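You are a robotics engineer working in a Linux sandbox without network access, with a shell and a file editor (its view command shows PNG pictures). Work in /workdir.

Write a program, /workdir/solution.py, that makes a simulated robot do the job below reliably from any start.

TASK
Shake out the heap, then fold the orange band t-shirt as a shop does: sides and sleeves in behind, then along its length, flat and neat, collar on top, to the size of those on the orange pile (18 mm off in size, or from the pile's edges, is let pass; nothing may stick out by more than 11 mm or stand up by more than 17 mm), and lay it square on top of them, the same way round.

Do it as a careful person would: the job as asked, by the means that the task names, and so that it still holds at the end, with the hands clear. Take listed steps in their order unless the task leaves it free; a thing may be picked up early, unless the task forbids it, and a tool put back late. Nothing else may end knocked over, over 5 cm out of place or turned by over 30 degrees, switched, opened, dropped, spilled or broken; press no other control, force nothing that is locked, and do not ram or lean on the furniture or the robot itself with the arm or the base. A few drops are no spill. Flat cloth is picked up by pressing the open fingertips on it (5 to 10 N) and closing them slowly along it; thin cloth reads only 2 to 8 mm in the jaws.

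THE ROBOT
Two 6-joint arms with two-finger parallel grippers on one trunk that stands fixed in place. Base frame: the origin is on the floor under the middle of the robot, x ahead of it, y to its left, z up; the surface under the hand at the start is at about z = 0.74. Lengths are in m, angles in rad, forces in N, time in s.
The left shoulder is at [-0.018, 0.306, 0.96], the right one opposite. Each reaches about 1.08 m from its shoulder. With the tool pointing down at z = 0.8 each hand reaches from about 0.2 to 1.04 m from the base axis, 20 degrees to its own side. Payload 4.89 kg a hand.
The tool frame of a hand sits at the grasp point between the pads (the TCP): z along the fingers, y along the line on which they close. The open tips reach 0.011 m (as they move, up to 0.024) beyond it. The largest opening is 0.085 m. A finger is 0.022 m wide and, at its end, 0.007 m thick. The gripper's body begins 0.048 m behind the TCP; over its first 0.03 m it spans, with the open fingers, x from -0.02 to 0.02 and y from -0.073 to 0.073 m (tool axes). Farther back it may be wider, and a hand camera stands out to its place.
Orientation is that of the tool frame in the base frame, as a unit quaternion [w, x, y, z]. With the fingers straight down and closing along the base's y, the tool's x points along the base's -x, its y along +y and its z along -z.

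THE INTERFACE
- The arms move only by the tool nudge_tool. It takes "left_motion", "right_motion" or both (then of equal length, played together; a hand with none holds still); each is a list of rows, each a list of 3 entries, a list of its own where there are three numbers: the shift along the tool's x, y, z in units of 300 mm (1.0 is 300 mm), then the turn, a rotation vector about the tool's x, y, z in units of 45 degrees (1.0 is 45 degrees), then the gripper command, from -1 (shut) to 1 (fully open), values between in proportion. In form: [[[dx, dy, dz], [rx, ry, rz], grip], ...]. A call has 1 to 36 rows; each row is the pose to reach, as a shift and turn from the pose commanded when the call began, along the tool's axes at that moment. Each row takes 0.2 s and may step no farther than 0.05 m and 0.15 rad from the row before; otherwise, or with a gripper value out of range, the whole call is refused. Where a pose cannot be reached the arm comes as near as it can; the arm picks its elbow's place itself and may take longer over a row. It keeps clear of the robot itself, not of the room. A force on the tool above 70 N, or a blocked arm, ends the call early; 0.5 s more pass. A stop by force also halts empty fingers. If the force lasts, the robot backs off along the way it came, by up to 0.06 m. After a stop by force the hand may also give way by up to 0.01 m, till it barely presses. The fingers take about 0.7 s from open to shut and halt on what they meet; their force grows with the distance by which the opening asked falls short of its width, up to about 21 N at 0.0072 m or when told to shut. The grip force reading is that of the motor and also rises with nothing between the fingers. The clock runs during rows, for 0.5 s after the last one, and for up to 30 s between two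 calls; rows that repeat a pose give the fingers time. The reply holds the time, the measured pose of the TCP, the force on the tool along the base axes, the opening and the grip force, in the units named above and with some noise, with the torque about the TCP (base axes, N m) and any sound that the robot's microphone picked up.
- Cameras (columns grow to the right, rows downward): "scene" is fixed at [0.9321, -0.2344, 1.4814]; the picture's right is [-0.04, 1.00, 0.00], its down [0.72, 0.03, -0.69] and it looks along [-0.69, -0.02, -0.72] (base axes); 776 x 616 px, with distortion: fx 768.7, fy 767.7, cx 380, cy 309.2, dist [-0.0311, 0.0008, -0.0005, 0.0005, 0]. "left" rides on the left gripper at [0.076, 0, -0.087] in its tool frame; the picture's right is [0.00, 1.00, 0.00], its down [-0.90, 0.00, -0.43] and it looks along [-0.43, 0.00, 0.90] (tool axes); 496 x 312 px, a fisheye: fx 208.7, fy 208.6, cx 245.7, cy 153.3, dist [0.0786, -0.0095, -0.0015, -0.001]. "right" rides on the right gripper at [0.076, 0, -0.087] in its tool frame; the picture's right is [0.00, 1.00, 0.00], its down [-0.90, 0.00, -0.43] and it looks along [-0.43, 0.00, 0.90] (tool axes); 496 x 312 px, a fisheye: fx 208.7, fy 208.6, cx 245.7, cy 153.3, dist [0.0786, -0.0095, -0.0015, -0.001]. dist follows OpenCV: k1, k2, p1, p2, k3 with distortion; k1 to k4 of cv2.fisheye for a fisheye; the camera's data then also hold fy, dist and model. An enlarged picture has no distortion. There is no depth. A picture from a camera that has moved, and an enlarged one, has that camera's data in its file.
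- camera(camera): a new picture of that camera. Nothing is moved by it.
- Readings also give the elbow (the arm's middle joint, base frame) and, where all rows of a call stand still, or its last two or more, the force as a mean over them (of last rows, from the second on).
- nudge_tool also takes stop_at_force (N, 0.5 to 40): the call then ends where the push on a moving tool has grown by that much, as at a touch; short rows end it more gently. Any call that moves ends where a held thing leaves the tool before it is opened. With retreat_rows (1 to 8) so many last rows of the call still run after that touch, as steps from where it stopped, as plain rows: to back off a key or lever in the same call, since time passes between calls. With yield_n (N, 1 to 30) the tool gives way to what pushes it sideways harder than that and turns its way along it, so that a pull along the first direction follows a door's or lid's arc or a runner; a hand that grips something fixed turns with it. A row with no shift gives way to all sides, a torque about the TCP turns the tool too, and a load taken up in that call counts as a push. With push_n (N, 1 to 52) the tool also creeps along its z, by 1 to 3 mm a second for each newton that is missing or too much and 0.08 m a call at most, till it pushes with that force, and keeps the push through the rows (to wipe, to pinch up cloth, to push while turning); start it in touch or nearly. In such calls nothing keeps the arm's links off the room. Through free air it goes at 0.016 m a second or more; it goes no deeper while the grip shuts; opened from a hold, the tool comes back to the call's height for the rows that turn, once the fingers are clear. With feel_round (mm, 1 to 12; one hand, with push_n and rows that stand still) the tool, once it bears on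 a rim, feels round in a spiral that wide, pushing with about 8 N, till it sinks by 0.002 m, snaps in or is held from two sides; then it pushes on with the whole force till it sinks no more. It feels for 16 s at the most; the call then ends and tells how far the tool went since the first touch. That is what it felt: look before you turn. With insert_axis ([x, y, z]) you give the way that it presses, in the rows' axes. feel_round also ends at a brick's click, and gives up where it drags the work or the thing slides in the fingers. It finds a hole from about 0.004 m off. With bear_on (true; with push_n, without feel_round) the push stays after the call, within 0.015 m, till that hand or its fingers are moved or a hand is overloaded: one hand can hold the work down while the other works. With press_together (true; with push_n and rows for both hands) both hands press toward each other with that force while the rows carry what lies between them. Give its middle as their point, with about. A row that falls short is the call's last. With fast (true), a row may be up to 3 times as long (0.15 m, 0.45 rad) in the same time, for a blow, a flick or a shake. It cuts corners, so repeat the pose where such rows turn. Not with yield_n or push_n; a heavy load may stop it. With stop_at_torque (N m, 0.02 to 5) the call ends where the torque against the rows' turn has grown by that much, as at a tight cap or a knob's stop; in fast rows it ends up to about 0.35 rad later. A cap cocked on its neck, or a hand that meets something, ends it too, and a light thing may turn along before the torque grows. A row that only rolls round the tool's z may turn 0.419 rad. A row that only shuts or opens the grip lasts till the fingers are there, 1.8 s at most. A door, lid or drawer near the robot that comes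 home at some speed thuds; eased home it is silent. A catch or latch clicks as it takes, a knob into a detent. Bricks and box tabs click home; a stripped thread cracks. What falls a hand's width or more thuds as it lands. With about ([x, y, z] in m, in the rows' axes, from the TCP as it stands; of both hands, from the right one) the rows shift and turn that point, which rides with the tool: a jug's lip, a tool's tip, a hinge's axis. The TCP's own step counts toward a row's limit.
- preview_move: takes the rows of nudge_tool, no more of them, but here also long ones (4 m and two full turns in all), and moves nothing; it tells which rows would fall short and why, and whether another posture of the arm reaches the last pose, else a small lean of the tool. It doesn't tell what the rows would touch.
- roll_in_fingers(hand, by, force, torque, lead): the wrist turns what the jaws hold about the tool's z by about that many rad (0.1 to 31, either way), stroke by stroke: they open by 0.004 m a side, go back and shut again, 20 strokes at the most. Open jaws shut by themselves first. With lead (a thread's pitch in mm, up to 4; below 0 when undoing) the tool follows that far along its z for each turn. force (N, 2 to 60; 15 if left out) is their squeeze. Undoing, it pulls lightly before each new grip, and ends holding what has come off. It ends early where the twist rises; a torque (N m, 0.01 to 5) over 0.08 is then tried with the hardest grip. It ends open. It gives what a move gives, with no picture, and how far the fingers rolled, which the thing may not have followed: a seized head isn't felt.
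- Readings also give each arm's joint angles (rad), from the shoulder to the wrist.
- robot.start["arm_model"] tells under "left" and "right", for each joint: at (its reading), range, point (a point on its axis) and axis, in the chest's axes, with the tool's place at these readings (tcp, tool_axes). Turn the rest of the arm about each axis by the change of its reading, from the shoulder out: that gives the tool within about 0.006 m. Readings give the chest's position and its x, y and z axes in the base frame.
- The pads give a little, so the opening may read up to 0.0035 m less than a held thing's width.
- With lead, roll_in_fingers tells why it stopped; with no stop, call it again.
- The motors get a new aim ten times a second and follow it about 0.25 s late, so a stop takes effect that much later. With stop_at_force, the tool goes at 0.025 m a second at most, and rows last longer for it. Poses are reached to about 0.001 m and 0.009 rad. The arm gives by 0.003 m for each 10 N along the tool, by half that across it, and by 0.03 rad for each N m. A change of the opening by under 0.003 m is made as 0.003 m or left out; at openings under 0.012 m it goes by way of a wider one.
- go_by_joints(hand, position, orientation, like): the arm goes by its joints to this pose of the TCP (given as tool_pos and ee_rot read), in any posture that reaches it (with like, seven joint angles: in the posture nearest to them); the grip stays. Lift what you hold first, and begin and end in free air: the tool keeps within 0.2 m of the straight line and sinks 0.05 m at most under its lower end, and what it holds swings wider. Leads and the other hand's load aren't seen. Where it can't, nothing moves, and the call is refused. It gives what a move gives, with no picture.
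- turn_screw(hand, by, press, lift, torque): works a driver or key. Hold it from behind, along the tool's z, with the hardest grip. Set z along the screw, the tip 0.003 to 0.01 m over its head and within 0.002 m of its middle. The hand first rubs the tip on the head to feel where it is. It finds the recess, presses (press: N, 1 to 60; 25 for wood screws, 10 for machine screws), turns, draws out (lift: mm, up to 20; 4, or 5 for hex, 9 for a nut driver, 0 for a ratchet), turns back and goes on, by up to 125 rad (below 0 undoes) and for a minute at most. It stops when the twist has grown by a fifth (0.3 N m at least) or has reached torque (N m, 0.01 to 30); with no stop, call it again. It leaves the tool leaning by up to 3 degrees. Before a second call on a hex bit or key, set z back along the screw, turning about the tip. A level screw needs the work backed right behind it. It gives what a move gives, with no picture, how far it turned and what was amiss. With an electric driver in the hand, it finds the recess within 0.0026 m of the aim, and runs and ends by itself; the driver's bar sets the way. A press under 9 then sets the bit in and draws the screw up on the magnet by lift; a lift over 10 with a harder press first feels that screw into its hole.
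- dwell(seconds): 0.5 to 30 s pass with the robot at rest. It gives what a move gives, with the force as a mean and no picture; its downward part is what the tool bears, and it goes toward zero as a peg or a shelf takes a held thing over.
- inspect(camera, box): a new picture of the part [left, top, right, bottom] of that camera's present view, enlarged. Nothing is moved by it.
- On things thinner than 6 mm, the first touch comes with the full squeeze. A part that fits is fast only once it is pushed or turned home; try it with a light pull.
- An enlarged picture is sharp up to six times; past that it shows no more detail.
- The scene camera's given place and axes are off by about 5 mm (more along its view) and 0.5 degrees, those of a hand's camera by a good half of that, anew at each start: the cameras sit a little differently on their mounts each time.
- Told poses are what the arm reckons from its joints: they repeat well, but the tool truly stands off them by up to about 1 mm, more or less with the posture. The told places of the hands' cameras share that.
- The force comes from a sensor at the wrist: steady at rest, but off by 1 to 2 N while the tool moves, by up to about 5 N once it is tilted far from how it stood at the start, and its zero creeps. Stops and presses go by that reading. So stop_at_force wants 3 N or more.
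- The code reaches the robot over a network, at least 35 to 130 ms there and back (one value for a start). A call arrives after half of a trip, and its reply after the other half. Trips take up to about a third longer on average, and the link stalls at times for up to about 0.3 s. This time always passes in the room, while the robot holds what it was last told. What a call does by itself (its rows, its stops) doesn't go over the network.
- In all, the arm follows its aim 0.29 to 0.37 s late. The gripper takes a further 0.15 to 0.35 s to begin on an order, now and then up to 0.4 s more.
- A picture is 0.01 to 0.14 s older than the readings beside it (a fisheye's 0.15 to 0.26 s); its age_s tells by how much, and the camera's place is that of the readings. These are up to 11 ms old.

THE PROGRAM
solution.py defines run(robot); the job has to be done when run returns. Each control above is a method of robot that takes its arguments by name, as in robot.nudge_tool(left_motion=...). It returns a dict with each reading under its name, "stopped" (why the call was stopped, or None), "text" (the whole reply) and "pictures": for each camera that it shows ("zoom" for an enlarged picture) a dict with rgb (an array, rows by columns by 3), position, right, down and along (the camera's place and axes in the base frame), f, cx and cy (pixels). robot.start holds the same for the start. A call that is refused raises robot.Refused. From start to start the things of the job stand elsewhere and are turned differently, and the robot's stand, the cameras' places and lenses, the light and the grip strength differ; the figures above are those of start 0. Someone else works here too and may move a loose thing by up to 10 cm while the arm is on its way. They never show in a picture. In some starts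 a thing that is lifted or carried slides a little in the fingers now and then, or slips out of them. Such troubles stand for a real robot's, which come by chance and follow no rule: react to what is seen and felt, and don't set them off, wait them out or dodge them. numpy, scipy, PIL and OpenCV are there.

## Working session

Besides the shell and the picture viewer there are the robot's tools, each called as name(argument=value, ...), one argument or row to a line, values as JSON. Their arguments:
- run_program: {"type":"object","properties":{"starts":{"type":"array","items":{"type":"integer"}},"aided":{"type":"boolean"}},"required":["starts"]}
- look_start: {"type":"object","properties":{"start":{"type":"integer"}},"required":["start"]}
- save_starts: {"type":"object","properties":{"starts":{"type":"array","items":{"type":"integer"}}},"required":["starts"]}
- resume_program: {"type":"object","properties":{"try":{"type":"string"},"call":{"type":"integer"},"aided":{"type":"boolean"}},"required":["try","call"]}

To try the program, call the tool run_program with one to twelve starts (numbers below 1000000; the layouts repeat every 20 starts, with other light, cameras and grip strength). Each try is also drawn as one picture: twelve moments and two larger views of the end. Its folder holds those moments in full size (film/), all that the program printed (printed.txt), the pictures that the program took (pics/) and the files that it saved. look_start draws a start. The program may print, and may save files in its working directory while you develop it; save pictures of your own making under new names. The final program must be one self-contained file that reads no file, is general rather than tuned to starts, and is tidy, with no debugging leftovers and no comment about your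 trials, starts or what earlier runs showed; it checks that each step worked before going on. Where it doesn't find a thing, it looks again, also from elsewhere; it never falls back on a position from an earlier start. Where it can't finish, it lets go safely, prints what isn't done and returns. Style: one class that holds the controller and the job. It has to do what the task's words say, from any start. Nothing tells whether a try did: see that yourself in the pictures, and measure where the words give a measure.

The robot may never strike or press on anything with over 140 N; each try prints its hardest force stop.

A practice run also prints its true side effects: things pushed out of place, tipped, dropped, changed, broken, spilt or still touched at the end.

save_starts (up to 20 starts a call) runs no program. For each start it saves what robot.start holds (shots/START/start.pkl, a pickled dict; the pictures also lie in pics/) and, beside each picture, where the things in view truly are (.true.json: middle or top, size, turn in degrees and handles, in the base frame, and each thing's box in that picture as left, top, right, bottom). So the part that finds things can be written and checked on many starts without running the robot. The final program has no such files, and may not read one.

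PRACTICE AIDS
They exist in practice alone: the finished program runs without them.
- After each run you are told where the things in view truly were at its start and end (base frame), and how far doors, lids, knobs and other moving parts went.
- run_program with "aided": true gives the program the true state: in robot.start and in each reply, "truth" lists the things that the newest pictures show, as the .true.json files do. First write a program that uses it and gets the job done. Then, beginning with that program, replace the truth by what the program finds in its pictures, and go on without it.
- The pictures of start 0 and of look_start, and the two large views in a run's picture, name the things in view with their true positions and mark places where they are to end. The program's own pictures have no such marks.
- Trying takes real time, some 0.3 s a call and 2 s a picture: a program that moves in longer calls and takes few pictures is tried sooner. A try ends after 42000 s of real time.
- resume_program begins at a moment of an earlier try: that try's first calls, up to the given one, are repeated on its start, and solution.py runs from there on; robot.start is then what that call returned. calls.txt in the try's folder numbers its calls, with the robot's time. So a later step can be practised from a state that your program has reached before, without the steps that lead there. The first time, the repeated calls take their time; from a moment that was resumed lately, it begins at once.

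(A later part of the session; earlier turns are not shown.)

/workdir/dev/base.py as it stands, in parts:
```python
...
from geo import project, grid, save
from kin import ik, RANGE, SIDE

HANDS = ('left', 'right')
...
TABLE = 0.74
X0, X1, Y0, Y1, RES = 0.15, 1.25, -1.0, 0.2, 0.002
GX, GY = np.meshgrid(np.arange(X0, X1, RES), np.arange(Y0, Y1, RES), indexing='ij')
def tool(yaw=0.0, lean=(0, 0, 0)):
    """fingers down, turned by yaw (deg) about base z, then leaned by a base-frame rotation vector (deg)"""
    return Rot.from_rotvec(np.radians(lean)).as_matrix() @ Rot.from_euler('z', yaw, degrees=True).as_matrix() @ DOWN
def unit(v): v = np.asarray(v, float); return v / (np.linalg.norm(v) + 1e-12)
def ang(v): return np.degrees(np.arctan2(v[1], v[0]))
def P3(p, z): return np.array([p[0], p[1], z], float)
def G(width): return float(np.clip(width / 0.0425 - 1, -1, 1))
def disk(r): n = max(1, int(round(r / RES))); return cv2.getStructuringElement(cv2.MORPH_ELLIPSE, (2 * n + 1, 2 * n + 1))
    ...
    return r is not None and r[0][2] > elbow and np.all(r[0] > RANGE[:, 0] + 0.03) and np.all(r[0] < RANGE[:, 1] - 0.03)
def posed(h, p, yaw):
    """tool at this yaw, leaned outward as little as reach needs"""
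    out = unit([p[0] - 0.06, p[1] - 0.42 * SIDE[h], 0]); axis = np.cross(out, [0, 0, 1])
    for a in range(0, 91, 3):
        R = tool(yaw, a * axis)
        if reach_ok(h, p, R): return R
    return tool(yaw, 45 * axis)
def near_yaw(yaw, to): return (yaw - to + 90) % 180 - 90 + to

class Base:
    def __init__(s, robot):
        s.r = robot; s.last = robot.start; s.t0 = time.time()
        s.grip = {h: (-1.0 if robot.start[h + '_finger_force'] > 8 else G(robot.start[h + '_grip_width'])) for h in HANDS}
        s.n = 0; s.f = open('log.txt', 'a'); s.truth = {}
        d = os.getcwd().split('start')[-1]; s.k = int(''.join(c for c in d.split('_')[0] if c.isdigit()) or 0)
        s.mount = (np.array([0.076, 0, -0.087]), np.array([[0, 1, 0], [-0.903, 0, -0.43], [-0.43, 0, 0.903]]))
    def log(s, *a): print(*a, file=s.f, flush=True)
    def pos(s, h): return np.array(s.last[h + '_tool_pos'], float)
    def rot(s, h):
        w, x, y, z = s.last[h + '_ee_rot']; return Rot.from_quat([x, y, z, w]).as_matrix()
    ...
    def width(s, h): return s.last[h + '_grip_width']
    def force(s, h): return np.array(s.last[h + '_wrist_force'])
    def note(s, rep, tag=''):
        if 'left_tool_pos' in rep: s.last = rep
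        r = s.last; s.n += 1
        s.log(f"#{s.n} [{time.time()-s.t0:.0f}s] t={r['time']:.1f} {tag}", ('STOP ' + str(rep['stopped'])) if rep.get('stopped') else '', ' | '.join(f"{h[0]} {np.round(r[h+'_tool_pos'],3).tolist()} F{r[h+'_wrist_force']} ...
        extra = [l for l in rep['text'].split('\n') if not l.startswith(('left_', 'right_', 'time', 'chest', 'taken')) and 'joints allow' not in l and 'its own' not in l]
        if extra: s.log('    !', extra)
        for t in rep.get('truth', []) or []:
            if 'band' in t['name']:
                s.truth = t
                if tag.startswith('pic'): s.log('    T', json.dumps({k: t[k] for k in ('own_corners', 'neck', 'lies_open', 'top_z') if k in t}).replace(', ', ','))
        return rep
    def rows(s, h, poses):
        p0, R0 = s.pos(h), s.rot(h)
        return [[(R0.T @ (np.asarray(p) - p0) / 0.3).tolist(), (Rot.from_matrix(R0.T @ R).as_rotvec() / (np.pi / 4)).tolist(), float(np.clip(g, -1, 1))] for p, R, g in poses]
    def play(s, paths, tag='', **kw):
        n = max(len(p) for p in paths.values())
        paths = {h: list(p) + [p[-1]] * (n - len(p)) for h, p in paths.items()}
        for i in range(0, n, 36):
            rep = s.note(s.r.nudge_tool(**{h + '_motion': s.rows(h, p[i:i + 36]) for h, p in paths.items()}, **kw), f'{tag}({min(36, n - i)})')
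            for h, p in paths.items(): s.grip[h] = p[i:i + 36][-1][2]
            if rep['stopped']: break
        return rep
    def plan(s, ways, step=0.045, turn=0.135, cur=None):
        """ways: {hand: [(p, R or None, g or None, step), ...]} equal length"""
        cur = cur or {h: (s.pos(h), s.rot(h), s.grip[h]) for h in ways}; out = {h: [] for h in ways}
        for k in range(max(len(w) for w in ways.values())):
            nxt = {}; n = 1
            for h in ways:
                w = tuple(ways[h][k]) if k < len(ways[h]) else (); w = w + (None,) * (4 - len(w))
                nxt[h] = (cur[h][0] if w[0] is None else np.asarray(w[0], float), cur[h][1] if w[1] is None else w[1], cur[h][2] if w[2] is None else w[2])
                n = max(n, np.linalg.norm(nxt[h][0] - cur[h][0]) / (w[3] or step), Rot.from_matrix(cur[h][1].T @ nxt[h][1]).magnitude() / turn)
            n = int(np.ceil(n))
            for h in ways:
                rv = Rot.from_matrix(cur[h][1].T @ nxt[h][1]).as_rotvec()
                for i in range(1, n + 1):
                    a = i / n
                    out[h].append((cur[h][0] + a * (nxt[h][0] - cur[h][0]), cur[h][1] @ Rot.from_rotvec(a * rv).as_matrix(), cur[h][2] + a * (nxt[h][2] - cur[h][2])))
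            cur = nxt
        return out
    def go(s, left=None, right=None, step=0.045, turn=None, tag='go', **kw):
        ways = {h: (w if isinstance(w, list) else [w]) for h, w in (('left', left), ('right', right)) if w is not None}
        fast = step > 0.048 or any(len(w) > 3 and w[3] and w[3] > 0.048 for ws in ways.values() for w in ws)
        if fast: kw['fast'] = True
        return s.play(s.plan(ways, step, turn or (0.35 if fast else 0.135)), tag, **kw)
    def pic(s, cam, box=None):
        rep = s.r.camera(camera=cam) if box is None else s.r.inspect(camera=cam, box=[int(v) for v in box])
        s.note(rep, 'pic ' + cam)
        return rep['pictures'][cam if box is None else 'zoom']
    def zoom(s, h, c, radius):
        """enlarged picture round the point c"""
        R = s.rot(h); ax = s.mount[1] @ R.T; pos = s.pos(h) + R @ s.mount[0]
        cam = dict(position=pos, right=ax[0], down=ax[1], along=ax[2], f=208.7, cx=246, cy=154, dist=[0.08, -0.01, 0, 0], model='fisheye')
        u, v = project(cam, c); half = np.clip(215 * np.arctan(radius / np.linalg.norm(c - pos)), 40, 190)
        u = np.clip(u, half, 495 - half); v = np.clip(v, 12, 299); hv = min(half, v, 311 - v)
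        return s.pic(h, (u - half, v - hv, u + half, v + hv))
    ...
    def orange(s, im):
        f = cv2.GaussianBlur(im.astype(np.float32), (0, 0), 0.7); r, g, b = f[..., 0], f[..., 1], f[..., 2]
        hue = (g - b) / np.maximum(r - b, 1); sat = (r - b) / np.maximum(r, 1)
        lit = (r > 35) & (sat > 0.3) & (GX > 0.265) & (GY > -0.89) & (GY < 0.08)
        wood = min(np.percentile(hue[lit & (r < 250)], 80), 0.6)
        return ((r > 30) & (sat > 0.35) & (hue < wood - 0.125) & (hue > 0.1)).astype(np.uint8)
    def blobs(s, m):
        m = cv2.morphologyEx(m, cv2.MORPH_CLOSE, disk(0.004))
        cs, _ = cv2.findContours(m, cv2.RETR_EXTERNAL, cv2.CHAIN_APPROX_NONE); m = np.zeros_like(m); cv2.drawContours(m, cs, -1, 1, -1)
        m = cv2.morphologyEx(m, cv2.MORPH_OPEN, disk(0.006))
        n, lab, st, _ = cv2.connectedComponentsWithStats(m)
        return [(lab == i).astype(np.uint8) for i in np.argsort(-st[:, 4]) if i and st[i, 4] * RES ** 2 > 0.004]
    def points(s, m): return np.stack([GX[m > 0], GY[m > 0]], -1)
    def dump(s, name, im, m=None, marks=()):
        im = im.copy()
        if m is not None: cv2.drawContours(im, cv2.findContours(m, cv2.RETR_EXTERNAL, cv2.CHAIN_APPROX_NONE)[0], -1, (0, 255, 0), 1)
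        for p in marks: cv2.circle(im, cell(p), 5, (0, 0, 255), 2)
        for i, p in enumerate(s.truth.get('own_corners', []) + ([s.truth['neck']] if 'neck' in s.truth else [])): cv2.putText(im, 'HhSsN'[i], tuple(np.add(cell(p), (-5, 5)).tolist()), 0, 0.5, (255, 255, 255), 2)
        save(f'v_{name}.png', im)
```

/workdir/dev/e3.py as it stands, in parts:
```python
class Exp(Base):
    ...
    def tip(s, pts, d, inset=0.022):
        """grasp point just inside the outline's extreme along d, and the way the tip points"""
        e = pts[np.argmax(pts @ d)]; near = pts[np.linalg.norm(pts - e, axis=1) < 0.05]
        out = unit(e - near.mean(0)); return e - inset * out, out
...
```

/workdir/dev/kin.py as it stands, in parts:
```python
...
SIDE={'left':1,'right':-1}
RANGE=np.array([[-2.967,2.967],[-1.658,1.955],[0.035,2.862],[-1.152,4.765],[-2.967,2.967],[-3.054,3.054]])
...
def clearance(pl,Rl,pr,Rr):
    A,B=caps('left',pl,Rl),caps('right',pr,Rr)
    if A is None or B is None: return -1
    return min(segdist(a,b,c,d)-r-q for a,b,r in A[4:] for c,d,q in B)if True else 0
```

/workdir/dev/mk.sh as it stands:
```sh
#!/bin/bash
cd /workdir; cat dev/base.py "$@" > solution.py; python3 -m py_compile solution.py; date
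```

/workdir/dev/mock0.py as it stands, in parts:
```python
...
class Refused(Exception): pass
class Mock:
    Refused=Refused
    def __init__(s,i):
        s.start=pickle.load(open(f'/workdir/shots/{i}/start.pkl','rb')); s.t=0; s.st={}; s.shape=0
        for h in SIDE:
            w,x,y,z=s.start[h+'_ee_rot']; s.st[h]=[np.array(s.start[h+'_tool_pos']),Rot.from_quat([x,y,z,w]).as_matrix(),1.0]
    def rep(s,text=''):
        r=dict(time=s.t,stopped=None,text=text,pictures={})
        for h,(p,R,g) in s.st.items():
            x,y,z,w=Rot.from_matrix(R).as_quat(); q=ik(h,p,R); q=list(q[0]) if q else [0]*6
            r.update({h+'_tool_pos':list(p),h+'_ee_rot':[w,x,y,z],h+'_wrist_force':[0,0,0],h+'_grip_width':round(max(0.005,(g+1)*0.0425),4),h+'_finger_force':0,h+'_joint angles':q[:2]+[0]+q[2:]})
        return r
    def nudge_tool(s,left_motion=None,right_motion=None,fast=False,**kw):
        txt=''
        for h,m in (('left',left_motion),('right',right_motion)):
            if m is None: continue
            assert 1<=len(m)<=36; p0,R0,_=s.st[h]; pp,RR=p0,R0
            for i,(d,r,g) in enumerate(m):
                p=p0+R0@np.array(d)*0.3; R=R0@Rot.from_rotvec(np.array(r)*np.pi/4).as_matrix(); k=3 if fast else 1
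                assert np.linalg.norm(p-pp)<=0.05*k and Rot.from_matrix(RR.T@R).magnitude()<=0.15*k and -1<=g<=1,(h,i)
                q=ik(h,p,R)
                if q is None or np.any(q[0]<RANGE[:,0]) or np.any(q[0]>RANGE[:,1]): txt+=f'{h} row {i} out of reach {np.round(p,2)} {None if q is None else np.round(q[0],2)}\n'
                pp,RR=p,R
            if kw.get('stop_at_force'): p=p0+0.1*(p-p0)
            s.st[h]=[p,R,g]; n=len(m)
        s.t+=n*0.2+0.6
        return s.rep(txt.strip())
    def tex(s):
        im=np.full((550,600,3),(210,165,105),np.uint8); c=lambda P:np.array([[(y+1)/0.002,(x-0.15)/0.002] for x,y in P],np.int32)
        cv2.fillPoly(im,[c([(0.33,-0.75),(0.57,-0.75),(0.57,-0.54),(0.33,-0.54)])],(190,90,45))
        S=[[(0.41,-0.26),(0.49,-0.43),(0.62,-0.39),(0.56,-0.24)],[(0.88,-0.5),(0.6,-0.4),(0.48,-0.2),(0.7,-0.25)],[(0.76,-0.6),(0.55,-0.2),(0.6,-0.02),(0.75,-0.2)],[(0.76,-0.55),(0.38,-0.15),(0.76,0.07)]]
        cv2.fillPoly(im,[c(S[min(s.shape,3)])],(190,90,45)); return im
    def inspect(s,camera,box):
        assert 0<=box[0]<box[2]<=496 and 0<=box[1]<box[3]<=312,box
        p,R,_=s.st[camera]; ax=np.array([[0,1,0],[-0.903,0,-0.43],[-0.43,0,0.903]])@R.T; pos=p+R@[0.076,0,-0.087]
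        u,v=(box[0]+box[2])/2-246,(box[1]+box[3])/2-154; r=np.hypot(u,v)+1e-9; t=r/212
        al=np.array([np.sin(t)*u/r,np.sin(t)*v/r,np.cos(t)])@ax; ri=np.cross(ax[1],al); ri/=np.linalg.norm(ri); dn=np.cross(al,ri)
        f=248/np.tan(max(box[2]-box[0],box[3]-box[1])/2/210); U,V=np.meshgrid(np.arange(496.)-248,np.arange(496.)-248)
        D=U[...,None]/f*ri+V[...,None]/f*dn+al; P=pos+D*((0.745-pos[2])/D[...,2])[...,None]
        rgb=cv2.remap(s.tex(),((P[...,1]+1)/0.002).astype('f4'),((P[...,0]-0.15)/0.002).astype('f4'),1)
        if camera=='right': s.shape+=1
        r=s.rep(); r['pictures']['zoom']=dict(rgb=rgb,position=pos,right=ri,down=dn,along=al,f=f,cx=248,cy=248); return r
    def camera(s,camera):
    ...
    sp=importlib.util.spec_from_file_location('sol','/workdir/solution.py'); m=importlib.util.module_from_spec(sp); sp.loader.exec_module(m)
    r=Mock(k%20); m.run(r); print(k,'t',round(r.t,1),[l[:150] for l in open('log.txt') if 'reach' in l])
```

```bash
cd /workdir/dev
python3 - <<'EOF'
s=open('base.py').read()
s=s.replace("from kin import ik, RANGE, SIDE","from kin import ik, RANGE, SIDE, clearance")
s=s.replace('''def posed(h, p, yaw):''','''def ext(g):
    """how far the fingertips reach beyond the TCP at this grip command"""
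    return 0.024 - 0.057 * (1 - np.sqrt(1 - ((max(g, -1) + 1) * 0.02125 - 0.005) ** 2 / 0.057 ** 2))
def tcp(xy, height, R, g):
    """TCP that puts the point between the tips over xy with the lowest finger corner at this height"""
    low = ((g + 1) * 0.02125 + 0.007) * abs(R[2, 1]) + 0.011 * abs(R[2, 0])
    return P3(xy, TABLE + height + low) - ext(g) * R[:, 2]
def tilt(toward, deg):
    """base-frame lean (deg) that points the fingers toward this level direction"""
    return deg * np.cross(P3(unit(toward[:2]), 0), [0, 0, 1])
def rot2(v, deg):
    c, s = np.cos(np.radians(deg)), np.sin(np.radians(deg)); return np.array([c * v[0] - s * v[1], s * v[0] + c * v[1]])
def wrap(a): return (a + 180) % 360 - 180
def posed(h, p, yaw):''')
s=s.replace("        s.n = 0; s.f","        s.cmd = {h: (s.pos(h), s.rot(h)) for h in HANDS}; s.things = []\n        s.n = 0; s.f")
s=s.replace("        p0, R0 = s.pos(h), s.rot(h)\n","        p0, R0 = s.cmd[h]\n")
s=s.replace("""            for h, p in paths.items(): s.grip[h] = p[i:i + 36][-1][2]
""","""            for h, p in paths.items():
                q, R, s.grip[h] = p[i:i + 36][-1]; dp = s.pos(h) - q; dr = Rot.from_matrix(R.T @ s.rot(h)).as_rotvec()
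                loaded = np.linalg.norm(s.force(h)) > 3
                a = 1.0 if rep['stopped'] or kw.get('push_n') or np.linalg.norm(dp) > (0.02 if loaded else 0.005) or np.linalg.norm(dr) > 0.05 else 0.0 if loaded else 0.4
                s.cmd[h] = (q + a * dp, R @ Rot.from_rotvec(a * dr).as_matrix())
""")
s=s.replace("cur = cur or {h: (s.pos(h), s.rot(h), s.grip[h]) for h in ways}","cur = cur or {h: (*s.cmd[h], s.grip[h]) for h in ways}")
s=s.replace("        for t in rep.get('truth', []) or []:\n","        for t in rep.get('truth', []) or []:\n            if 'folded' in t['name'] and 0.765 < t['centre'][2] < 0.78: s.pile_truth = t\n")
s=s.replace("""        return ((r > 30) & (sat > 0.35) & (hue < wood - 0.125) & (hue > 0.1)).astype(np.uint8)""",
"""        n, lab, st, _ = cv2.connectedComponentsWithStats(((r > 70) & (sat > 0.25) & (hue > wood - 0.1) & (hue < 0.8)).astype(np.uint8))
        table = np.zeros(lab.shape, np.uint8); cv2.fillConvexPoly(table, cv2.convexHull(cv2.findNonZero((lab == 1 + np.argmax(st[1:, 4])).astype(np.uint8))), 1)
        return ((r > 30) & (sat > 0.35) & (hue < wood - 0.125) & (hue > 0.1) & (table > 0) & (GX > 0.262) & (GY > -0.895) & (GY < 0.083)).astype(np.uint8)""")
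s=s.replace("""('STOP ' + str(rep['stopped'])) if rep.get('stopped') else ''""","""'STOP' if rep.get('stopped') else ''""")
s=s.replace("if extra: s.log('    !', extra)","if any(extra): s.log('    !', str(extra)[:200])")
open('base.py','w').write(s)
EOF
cat > e4.py <<'EOF'
from scipy.spatial import cKDTree
HALF = np.array([(0.172, 0), (0.175, 0.275), (0.212, 0.256), (0.271, 0.343), (0.15, 0.425), (0.056, 0.47), (0.03, 0.455)])
SHAPE = np.vstack([HALF, HALF[::-1] * [-1, 1]])
def densify(poly, step=0.004):
    return np.vstack([np.linspace(a, b, max(2, int(np.linalg.norm(b - a) / step)), endpoint=False) for a, b in zip(poly, np.roll(poly, -1, 0))])
NEUTRAL = {'left': -45, 'right': 5}
class Exp(Base):
    pile = None
    def survey(s, name, c=(0.6, -0.24), radius=0.40, z=1.28, pre=None, plane=0.004):
        p = np.array([min(c[0] + 0.06, 0.66), c[1], z]); pre = pre or {}
        paths = {}
        for h, goal in (('right', (p, posed('right', p, 0), 1)), ('left', ((0.45, 0.2, 1.0), tool(-30), 1))):
            head = list(pre.get(h, [])); cur = head[-1] if head else (*s.cmd[h], s.grip[h])
            way = ([(cur[0] + [0, 0, 0.06], None, None, 0.06)] if cur[0][2] < 0.86 else []) + [goal]
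            paths[h] = head + s.plan({h: way}, 0.12, 0.35, {h: cur})[h]
        s.play(paths, 'view', fast=True)
        s.last_pic = s.zoom('right', P3(c, TABLE), radius)
        im = s.flat(s.last_pic, TABLE + plane); m = s.orange(im)
        if s.pile is None:
            s.pile = min(s.blobs(m)[:2], key=lambda b: s.points(b)[:, 1].mean())
        if not name.startswith('p'): m[cv2.dilate(s.pile, disk(0.016)) > 0] = 0
        s.im, s.m = im, s.blobs(m)[0]; s.name = name
        s.dump(name, im, s.m); s.log('    ==', name, 'area', round(s.m.sum() * RES ** 2, 4))
        c = cv2.findContours(s.m, cv2.RETR_EXTERNAL, cv2.CHAIN_APPROX_NONE)[0][0][:, 0]
        s.rim = np.stack([X0 + c[:, 1] * RES, Y0 + c[:, 0] * RES], -1); s.pts = s.points(s.m)
    def tip_at(s, q, r=0.03):
        near = s.pts[np.linalg.norm(s.pts - q, axis=1) < 0.06]
        e = s.rim[np.argmin(np.linalg.norm(s.rim - q, axis=1))]; out = unit(e - near.mean(0))
        c = s.rim[np.linalg.norm(s.rim - e, axis=1) < r]; e = c[np.argmax(c @ out)]
        return e, unit(e - s.pts[np.linalg.norm(s.pts - e, axis=1) < 0.05].mean(0))
    def pinch(s, grabs, bite=0.035, thick=0.004, anchor=1, lean=4, w=None):
        """grabs {hand: (edge point, outward, yaw)} -> closing rows (not played), grip points"""
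        w = w or bite + 0.016; g0 = G(w); ways = {}; Rs = {}
        for h, (e, n, yaw) in grabs.items():
            q = e + (w / 2 - bite) * n
            Rs[h] = R = Rot.from_rotvec(np.radians(tilt(-n, lean))).as_matrix() @ posed(h, P3(q, 0.78), yaw)
            ways[h] = [(tcp(q, 0.075, R, g0), R, g0), (tcp(q, 0.025, R, g0), R, g0, 0.06), (tcp(q, thick - 0.002, R, g0), R, g0, 0.02)]
        s.dump(s.name, s.im, s.m, [g[0] for g in grabs.values()])
        s.go(**ways, step=0.11, tag='down')
        rows, at = {}, {}
        for h, (e, n, yaw) in grabs.items():
            R = Rs[h]; F = s.force(h)[2]; z = thick - 0.002 + np.clip((F - 7) / 3300, -0.003, 0.01) - (0.001 if F < 2 else 0)
            q0 = e + (w / 2 - bite) * n; rows[h] = []; N = 4
            for i in range(N + 3):
                f = np.clip(i / N, 0, 1); fg = np.clip((i + 1) / N, 0, 1); q = q0 - anchor * f * (w / 2 - 0.004) * n
                rows[h].append((tcp(q, z + 0.0007 * f + 0.0003 * max(0, i - N), R, g0 + f * (-1 - g0)), R, g0 + fg * (-1 - g0)))
            at[h] = q
        s.slack = (1 - anchor) * (w / 2 - 0.004)
        return rows, at
    def then(s, rows, ways, step, turn=0.35):
        more = s.plan(ways, step, turn, {h: rows[h][-1] for h in ways}); return {h: rows[h] + more[h] for h in rows}
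    def opening(s, hands, w=0.045, wipe=None, height=None):
        out = {}
        for h in hands:
            p, R = s.cmd[h]; q = p + ext(-1) * R[:, 2]; z = q[2] - TABLE - 0.007 * abs(R[2, 1]) - 0.011 * abs(R[2, 0]); rows = []
            for i in range(4):
                g = -1 + (G(w) + 1) * np.clip((i - 0.5) / 2, 0, 1); rows.append((tcp(q[:2], z + 0.0005 * (i + 1), R, g), R, G(w)))
            if wipe is not None:
                for f in (0.33, 0.66, 1): rows.append((tcp(q[:2] + f * wipe[h], z + 0.002, R, G(w)), R, G(w)))
            rows.append((rows[-1][0] + [0, 0, 0.03], R, G(w))); out[h] = rows
        return out
    def held(s, hands): return all(s.width(h) > 0.002 for h in hands)
    def one(s, e, n, top, end):
        h = 'right'; yaw = near_yaw(ang(n) - 90, 5)
        rows, at = s.pinch({h: (e, n, yaw)}, thick=0.008); R = posed(h, top, yaw)
        way = [(rows[h][-1][0] + [0, 0, 0.03], None, -1, 0.04), (P3(0.5 * (e + top[:2]), 1.1), tool(yaw)), (top, R)]
        way += [(top + [0, 0.05, -0.04], R, -1, 0.14), (top + [0, -0.05, 0.0], R, -1, 0.14)] * 2 + [(top, R)]
        s.play(s.then(rows, {h: way}, 0.11), 'lift', fast=True)
        if s.held([h]):
            mid = 0.35 * top + 0.65 * P3(end, 0.79); mid[2] = 0.93
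            s.go(right=[(mid, posed(h, mid, yaw)), (P3(end, 0.785), posed(h, P3(end, 0.785), yaw), -1, 0.07)], step=0.09, tag='lay')
        return s.opening([h])
    def two(s, A, B, kind):
        (a, na), (b, nb) = A, B
        goal = {'far': 90, 'near': 90, 'swap': 180}[kind]; th0 = goal + wrap(ang(a - b) - goal); turn = goal - th0
        ya, yb = near_yaw(ang(na) - 90, NEUTRAL['left'] - 20 - turn / 2), near_yaw(ang(nb) - 90, NEUTRAL['right'] + 20 - turn / 2)
        rows, at = s.pinch({'left': (a, na, ya), 'right': (b, nb, yb)}, bite=0.03, thick=0.005)
        a, b = at['left'], at['right']; d = np.linalg.norm(a - b); c0 = (a + b) / 2
        def pose(c, z, dist, f=1.0, lean=0):
            c = (1 - f) * c0 + f * np.asarray(c); u = rot2([dist / 2, 0], th0 + f * turn); out = {}
            for h, q, yaw in (('left', c + u, ya), ('right', c - u, yb)):
                R = tool(yaw + f * turn, tilt([1, 0], lean)) if lean else posed(h, P3(q, z + 0.02), yaw + f * turn)
                out[h] = (P3(q, z) - 0.024 * R[:, 2], R, -1)
            return out
        ways = lambda ws: {h: [w[h] for w in ws] for h in HANDS}
        top = {'far': (0.42, -0.23), 'near': (0.72, -0.2), 'swap': (0.54, -0.28)}[kind]
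        s.play(s.then(rows, ways([pose(top, 0.78, d, 0), pose(top, 0.98, d, 0.35), pose(top, 1.12, d, 0.7), pose(top, 1.23, d)]), 0.1), 'lift2', fast=True)
        if s.held(HANDS):
            s.go(**ways([pose(top, 1.23, d + 0.2)]), step=0.01, stop_at_force=3, tag='stretch')
            d2 = np.linalg.norm(np.subtract(*[s.pos(h) + 0.024 * s.rot(h)[:, 2] for h in HANDS])); s.log('    dist', round(d, 3), round(d2, 3)); d = d2 - 0.004
        if kind == 'far':
            ws = [pose((0.5, -0.23), 1.21, d), pose((0.4, -0.23), 1.23, d), pose((0.32, -0.23), 1.18, d), pose((0.55, -0.23), 0.95, d), pose((0.79, -0.23), 0.755, d)]
        elif kind == 'near':
            ws = [pose((0.8, -0.2), 1.24, d), pose((0.87, -0.2), 1.21, d), pose((0.62, -0.2), 0.98, d), pose((0.45, -0.2), 0.82, d, lean=12), pose((0.37, -0.2), 0.753, d, lean=20)]
        else: ws = [pose((0.54, -0.2), 0.95, d), pose((0.54, -0.06), 0.755, d)]
        s.go(**ways(ws), step=0.07, tag='lay2')
        return s.opening(HANDS, wipe={h: np.array([-0.03, 0]) for h in HANDS} if kind == 'near' else None)
    def feasible(s, a, b):
        pa, pb = P3(a, 0.77), P3(b, 0.77); Ra, Rb = posed('left', pa, -45), posed('right', pb, 5)
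        return Ra[2, 2] < -0.95 and Rb[2, 2] < -0.95 and clearance(pa, Ra, pb, Rb) > 0.03 and abs(wrap(ang(a - b) - 95)) < 112
    def hem_grabs(s, a, b):
        (a, na), (b, nb) = s.tip_at(a, 0.02), s.tip_at(b, 0.02); u = unit(a - b); n = rot2(u, 90)
        if n @ (a - s.pts.mean(0)) < 0: n = -n
        out = []
        for e, o, t in ((a, na, -u), (b, nb, u)):
            if o @ unit(n - t) > 0.85:
                c = s.rim[(np.abs((s.rim - e) @ t - 0.018) < 0.006) & (np.linalg.norm(s.rim - e, axis=1) < 0.05)]
                out.append((c[np.argmax(c @ n)] - 0.005 * t if len(c) else e, n))
            else: out.append((e, o))
        return out
    def unfold(s):
        pre = None; last = None
        for it in range(8):
            if it == 0: s.survey('0', (0.5, -0.45), 0.4, 1.2)
            else: s.survey(str(it), pre=pre)
            K = np.array(s.truth['own_corners'])[:, :2]
            if last == 'near' and s.truth['lies_open'] > 0.8 and K[1, 1] > K[0, 1]: return True
            ex = [np.linalg.norm(s.rim - k, axis=1).min() < 0.014 and np.sort(np.linalg.norm(K - k, axis=1))[1] > 0.045 for k in K]
            s.log('    exposed', [int(e) for e in ex]); last = None
            if it and ex[0] and ex[1] and np.linalg.norm(K[0] - K[1]) > 0.15:
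                A, B = s.hem_grabs(K[1], K[0])
                if s.feasible(A[0], B[0]): pre = s.two(A, B, 'near'); last = 'near'; continue
                if s.feasible(B[0], A[0]): pre = s.two(B, A, 'swap'); continue
            for i, j in ((2, 3), (0, 3), (1, 2), (0, 2), (1, 3)):
                if it and ex[i] and ex[j] and np.linalg.norm(K[i] - K[j]) > 0.18 and (i, j) != getattr(s, 'prev', None):
                    A, B = s.tip_at(K[i]), s.tip_at(K[j])
                    if A[0][1] < B[0][1]: A, B = B, A
                    if not s.feasible(A[0], B[0]): A, B = B, A
                    if s.feasible(A[0], B[0]): pre = s.two(A, B, 'far'); last = 'far'; s.prev = (i, j); break
            if last: continue
            c = [i for i in (2, 3, 0, 1) if ex[i] and (it == 0 or np.linalg.norm(K[i] - [0.76, -0.55]) > 0.12)]
            e, n = s.tip_at(K[c[0]] if c else s.rim[np.argmax(np.linalg.norm(s.rim - [0.76, -0.55], axis=1))])
            pre = s.one(e, n, np.array([0.55, -0.02, 1.37]), np.array([0.76, -0.55])); s.prev = None
        return False
    def fit(s):
        K = np.array(s.truth['own_corners'])[:, :2]; o = (K[0] + K[1]) / 2; th = ang(np.array(s.truth['neck'][:2]) - o); T = densify(SHAPE); tree = cKDTree(s.rim)
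        for _ in range(25):
            v = rot2([1, 0], th); u = rot2(v, 90); W = o + T[:, :1] * u + T[:, 1:] * v
            dd, i = tree.query(W); wt = 1 / (1 + (dd / 0.006) ** 2); c = np.average(W, 0, wt); r = s.rim[i] - W; a = W - c
            dth = np.degrees(np.sum(wt * (a[:, 0] * r[:, 1] - a[:, 1] * r[:, 0])) / np.sum(wt * (a ** 2).sum(1)))
            o = c + rot2(o - c, dth) + np.average(r, 0, wt); th += dth
        s.o, s.v, s.u = o, rot2([1, 0], th), rot2([0, 1], th); s.log('    fit', np.round(o, 3), round(th, 1), np.round(np.percentile(dd, [50, 90, 100]), 4))
    def W(s, a, b): return s.o + a * s.u + b * s.v
    def L(s, P): return np.stack([(P - s.o) @ s.u, (P - s.o) @ s.v], -1)
    def peek(s, hands):
        for h in hands: s.pic(h, (196, 150, 296, 250))
    def arc(s, rows, at, yaws, n, line, extra, peak, end_h, end_lean, N):
        """turn the held points over the fold line {p.n = line}; n points from the fold to the held edge"""
        for h in rows:
            r = at[h] @ n - line; r2 = r - s.slack + extra[h]
            for f in np.linspace(0, 1, N + 1)[1:]:
                t = np.pi * f; rr = r + (r2 - r) * f; q = at[h] + (rr * np.cos(t) - r) * n
                R = Rot.from_rotvec(np.radians(tilt(n, end_lean * min(1, 1.5 * f)))).as_matrix() @ posed(h, P3(q, 0.78 + peak * rr * np.sin(t)), yaws[h])
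                rows[h].append((tcp(q, 0.004 + (end_h[h] - 0.004) * f + peak * rr * np.sin(t), R, -1), R, -1))
        return rows
    def side(s, sg, name):
        c = s.cfg; n = sg * s.u; loc = s.L(s.rim); loc[:, 0] *= sg
        band = loc[(np.abs(loc[:, 1] - 0.022) < 0.008) & (loc[:, 0] > 0)]; hem = s.W(sg * band[:, 0].max(), 0.018)
        e, out = s.tip_at(s.W(sg * 0.271, 0.343), 0.025)
        yaws = {'left': near_yaw(ang(n) - 90, 0), 'right': near_yaw(ang(n) - 90, 180)}
        if yaws['right'] > 130: yaws['right'] -= 180
        rows, at = s.pinch({'left': (hem, n, yaws['left']), 'right': (e, n, yaws['right'])}, bite=c['bite'], anchor=c['anchor'], lean=c['lean'])
        s.play(rows, 'close'); s.peek(HANDS)
        rows = s.arc({h: [] for h in HANDS}, at, yaws, n, s.o @ n + 0.1075, {h: c['extra'] for h in HANDS}, 0.8, {'left': 0.012, 'right': 0.016}, c['end_lean'], 11)
        s.play(rows, 'side', fast=True); s.peek(HANDS)
        s.survey(name, (0.58, -0.2), 0.3, 1.25, pre=s.opening(HANDS, 0.035, wipe={h: -0.04 * n for h in HANDS} if c['wipe'] else None), plane=0.008)
        loc = s.L(s.rim); s.log('    edge', [round(float((sg * loc[np.abs(loc[:, 1] - b) < 0.01, 0]).max()), 3) for b in (0.02, 0.1, 0.2, 0.3, 0.4)])
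    def length(s):
        c = s.cfg; loc = s.L(s.rim); n = -s.v; grabs = {}; yaws = {'left': near_yaw(ang(n) - 90, -90), 'right': near_yaw(ang(n) - 90, 90)}
        low = loc[np.abs(loc[:, 1] - 0.03) < 0.01, 0]
        for h, a in (('left', low.max() - 0.018), ('right', low.min() + 0.018)):
            grabs[h] = (s.W(a, loc[np.abs(loc[:, 0] - a) < 0.008, 1].min()), n, yaws[h])
        top = loc[:, 1].max(); hem = np.mean([s.L(g[0])[1] for g in grabs.values()])
        rows, at = s.pinch(grabs, bite=c['bite'] + 0.005, thick=0.008, anchor=c['anchor'], lean=c['lean'] * 1.5)
        s.play(rows, 'close'); s.peek(HANDS)
        rows = s.arc({h: [] for h in HANDS}, at, yaws, n, s.W(0, (top + hem) / 2) @ n, {h: -0.012 for h in HANDS}, 0.75, {h: 0.022 for h in HANDS}, c['end_lean'] * 0.4, 14)
        s.play(rows, 'length', fast=True); s.peek(HANDS)
        s.survey('L', (0.68, -0.2), 0.2, 1.15, pre=s.opening(HANDS, 0.035, wipe={h: -0.03 * n for h in HANDS} if c['wipe'] else None), plane=0.014)
        s.oblique((0.7, -0.2, 0.75))
    def oblique(s, c):
        h = 'right'; p = np.array(c) + [-0.17, 0.06, 0.17]; s.go(right=(p, tool(0, tilt([1, -0.3], 42))), step=0.12); s.zoom(h, np.array(c), 0.2)
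    def transfer(s):
        c = s.cfg; loc = s.L(s.rim); h = 'right'; n = s.v
        mid = (np.percentile(loc[:, 0], 3) + np.percentile(loc[:, 0], 97)) / 2; far = loc[np.abs(loc[:, 0] - mid) < 0.01, 1].max(); near = loc[np.abs(loc[:, 0] - mid) < 0.05, 1].min()
        yaw = near_yaw(ang(n) - 90, 90); bite = c['tbite']
        rows, at = s.pinch({h: (s.W(mid, far), n, yaw)}, bite=bite, thick=c['tthick'], anchor=c['anchor'], lean=c['tlean'])
        s.play(rows, 'close'); s.peek([h]); r = s.L(at[h])[1] - near - s.slack
        t = s.pile_truth; pv = rot2([1, 0], t['yaw'] + 90); fold = np.array(t['centre'][:2]) - 0.122 * pv; yaw2 = yaw - 180 + ang(pv) - ang(n)
        way = [(tcp(at[h] - r * (1 - np.cos(a)) * n, 0.01 + r * np.sin(a), posed(h, P3(at[h], 1.0), yaw), -1), tool(yaw)) for a in (0.3, 0.7, 1.1, 1.45)]
        way += [(tcp(at[h] - r * n, r + 0.09, tool(yaw), -1), tool(yaw))]
        way += [(tcp(fold + (at[h] - r * n - fold) * (1 - f), r + 0.09, tool(0), -1), tool(yaw + f * (yaw2 - yaw))) for f in (0.33, 0.66, 1.0)]
        s.go(right=way, left=[((0.45, -0.1, 0.95), tool(-90, tilt([0, -1], 50)))], step=0.06, turn=0.3, tag='carry'); s.zoom('left', P3(fold, 0.92), 0.22)
        way = []
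        for f in (0.0, 0.25, 0.5, 0.75, 1.0):
            R = tool(yaw2, tilt(-pv, c['place_lean'] * f)); way.append((tcp(fold + (r - 0.004) * (f + 0.12 * np.sin(np.pi * f)) * pv - 0.01 * (1 - f) * pv, 0.041 + 0.012 + (r - 0.005) * (1 - f), R, -1), R))
        s.go(right=way, step=0.03, tag='place'); s.zoom('left', P3(t['centre'], 0.8), 0.2)
        s.survey('p', t['centre'][:2], 0.2, 1.15, pre=s.opening([h], 0.04, wipe={h: 0.05 * pv}), plane=0.055)
        s.oblique(np.array(t['centre']) + [0, 0, 0.02])
    def run(s):
        k = s.k % 100
        s.cfg = dict(bite=(0.025, 0.034)[k % 2], anchor=(1, 1, 0)[k % 3], lean=(4, 7)[k // 2 % 2], extra=-0.006, end_lean=(0, 30)[k // 6 % 2], wipe=k % 4 != 3,
                     tbite=(0.04, 0.055)[k // 3 % 2], tthick=0.006, tlean=(8, 14)[k % 2], place_lean=(45, 20)[k // 2 % 2])
        s.log('cfg', s.cfg)
        if not s.unfold(): return
        s.survey('F', (0.58, -0.2), 0.32, 1.25); s.fit()
        s.side(-1, 'R'); s.side(1, 'Lf'); s.length(); s.transfer()

def run(robot):
    Exp(robot).run()
EOF
python3 - <<'EOF'
s=open('/workdir/dev/mock0.py').read()
a=s.index("        S=[[(0.41"); b=s.index("    def inspect")
s=s[:a]+"        cv2.fillPoly(im,[c(STATES[min(s.shape,len(STATES)-1)][0])],(190,90,45)); return im\n"+s[b:]
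s=s.replace("class Mock:","""HALF=np.array([(0.172,0),(0.175,0.275),(0.212,0.256),(0.271,0.343),(0.15,0.425),(0.056,0.47),(0.03,0.455)]); SH=np.vstack([HALF,HALF[::-1]*[-1,1]])
def flat(o,th,fl=1,poly=SH):
    v=np.array([np.cos(np.radians(th)),np.sin(np.radians(th))]); u=fl*np.array([-v[1],v[0]]); W=lambda p:list(np.array(o)+p[0]*u+p[1]*v)
    return [W(p) for p in poly],[W(p)+[0.74] for p in ((-.172,0),(.172,0),(.271,.343),(-.271,.343))],W((0,.455))+[.74]
STATES=[([(0.41,-0.26),(0.49,-0.43),(0.62,-0.39),(0.56,-0.24)],[[.5,-.3,.7],[.52,-.33,.7],[.49,-.43,.7],[.5,-.35,.7]],[.5,-.3,.7]),
 ([(0.76,-0.55),(0.55,-0.2),(0.6,-0.06),(0.75,-0.2)],[[.6,-.3,.7],[.65,-.2,.7],[.76,-.55,.7],[.6,-.06,.7]],[.5,-.3,.7]),
 flat((0.45,-0.23),0,-1),flat((0.54,-0.05),-90,1),flat((0.345,-0.2),2),flat((0.345,-0.2),2),
 flat((0.345,-0.2),2,1,np.stack([np.maximum(SH[:,0],-.107),SH[:,1]],1)),flat((0.345,-0.2),2,1,np.stack([np.clip(SH[:,0],-.107,.107),SH[:,1]],1)),
 flat((0.345,-0.2),2,1,np.stack([np.clip(SH[:,0],-.107,.107),np.maximum(SH[:,1],.228)],1))]
class Mock:""")
s=s.replace("        if camera=='right': s.shape+=1\n        r=s.rep();","        st=STATES[min(s.shape,len(STATES)-1)]\n        if camera=='right' and p[2]>1.1: s.shape+=1\n        r=s.rep(); r['truth']=[dict(name='band',own_corners=st[1],neck=st[2],lies_open=0.9),dict(name='folded',centre=[0.45,-0.645,0.771],yaw=-90+(s.i-10)*2)];")
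s=s.replace("s.t=0; s.st={}","s.i=i; s.t=0; s.st={}")
s=s.replace("            s.st[h]=[p,R,g]; n=len(m)","            s.st[h]=[p,R,g]; n=len(m); tr[h]=[(p0+R0@np.array(d)*0.3,R0@Rot.from_rotvec(np.array(r)*np.pi/4).as_matrix()) for d,r,g in m]")
s=s.replace("        txt=''\n","        txt=''; tr={}\n")
s=s.replace("        s.t+=n*0.2+0.6","        if len(tr)==2: assert len(tr['left'])==len(tr['right'])\n        cl=[clearance(*(tr['left'][i] if 'left' in tr else s.st['left'][:2]),*(tr['right'][i] if 'right' in tr else s.st['right'][:2])) for i in range(n)]\n        if min(cl)<0.03 and not kw.get('stop_at_force'): txt+=f'reach: clearance {min(cl):.3f} row {np.argmin(cl)}'\n        s.t+=n*0.2+0.6")
s=s.replace("print(k,'t',round(r.t,1),[l[:150] for l in open('log.txt') if 'reach' in l])","L=open('log.txt').readlines(); print(k,'t',round(r.t,1),[' '.join(L[i-1].split()[:4])+l[5:130] for i,l in enumerate(L) if 'reach' in l])")
open('/workdir/dev/mock0.py','w').write(s)
EOF
./mk.sh dev/e4.py; python3 mock0.py 200 207 211; grep -E "==|fit|exposed|edge" /tmp/mock/m_start200/log.txt | tr -d '\n'
```

```text
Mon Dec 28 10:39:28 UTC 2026
200 t 110.8 ["#15 [1s] t=34.2 lift2(15) ['reach: clearance -0.015 row 14']\n", "#23 [1s] t=54.8 lay2(15) ['right row 14 out of reach [ 0.36 -0.36  0.78] [-0.38  0.36  2.94  3.62  1.44 -1.93]']\n", "#24 [1s] t=58.4 view(15) ['right row 0 out of reach [ 0.36 -0.36  0.78] [-0.38  0.35  2.94  3.62  1.44 -1.93]', 'right row 1 out of reach [ 0.36 -0.3", "#28 [1s] t=61.6 down(9) ['reach: clearance 0.026 row 5']\n", "#66 [3s] t=110.8 go(3) ['right row 2 out of reach [ 0.28 -0.58  0.96] None', 'reach: clearance -1.000 row 2']\n"]
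207 t 108.6 ["#15 [1s] t=34.2 lift2(15) ['reach: clearance -0.015 row 14']\n", "#23 [1s] t=55.0 lay2(15) ['right row 14 out of reach [ 0.36 -0.36  0.78] [-0.38  0.36  2.94  3.62  1.44 -1.93]']\n", "#24 [1s] t=58.6 view(15) ['right row 0 out of reach [ 0.36 -0.36  0.78] [-0.38  0.35  2.94  3.62  1.44 -1.93]', 'right row 1 out of reach [ 0.36 -0.3", "#28 [1s] t=61.8 down(9) ['reach: clearance 0.023 row 5']\n", "#53 [2s] t=89.2 view(11) ['left row 5 out of reach [ 0.77 -0.1   0.88] None', 'reach: clearance -1.000 row 5']\n", "#66 [3s] t=108.6 go(3) ['right row 2 out of reach [ 0.28 -0.58  0.96] None', 'reach: clearance -1.000 row 2']\n"]
211 t 108.0 ["#15 [1s] t=34.2 lift2(15) ['reach: clearance -0.015 row 14']\n", "#23 [1s] t=54.8 lay2(15) ['right row 14 out of reach [ 0.36 -0.36  0.78] [-0.38  0.36  2.94  3.62  1.44 -1.93]']\n", "#24 [1s] t=58.4 view(15) ['right row 0 out of reach [ 0.36 -0.36  0.78] [-0.38  0.35  2.94  3.62  1.44 -1.93]', 'right row 1 out of reach [ 0.36 -0.3", "#28 [1s] t=61.6 down(9) ['reach: clearance 0.023 row 5']\n", "#53 [2s] t=89.0 view(11) ['left row 5 out of reach [ 0.77 -0.1   0.88] None', 'reach: clearance -1.000 row 5']\n", "#66 [2s] t=108.0 go(3) ['right row 2 out of reach [ 0.28 -0.58  0.96] None', 'reach: clearance -1.000 row 2']\n"]
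    == 0 area 0.0252    exposed [0, 0, 1, 0]    == 1 area 0.0502    exposed [1, 0, 1, 1]    == 2 area 0.1741    exposed [1, 1, 1, 1]    == 3 area 0.1741    exposed [1, 1, 1, 1]    == 4 area 0.175    == F area 0.1749    fit [ 0.344 -0.201] 2.0 [0.001  0.0016 0.0073]    == R area 0.136    edge [0.108, 0.107, 0.107, 0.108, 0.108]    == Lf area 0.0982    edge [0.108, 0.108, 0.108, 0.107, 0.107]    == L area 0.0475    == p area 0.041
```

```bash
cd /workdir; ls dev runs | head -100
```

```text
dev:
__pycache__
all_left.png
all_right.png
all_scene.png
base.py
e1.py
e2.py
e3.py
e4.py
geo.py
kin.py
lay.py
mk.sh
mock0.py
o.png
sheet.py

runs:
002_start0
003_start21
003_start22
003_start23
003_start24
003_start25
003_start26
003_start27
003_start28
004_start100
004_start101
004_start102
004_start103
004_start104
004_start105
004_start106
004_start107
004_start108
004_start109
004_start110
004_start111
```

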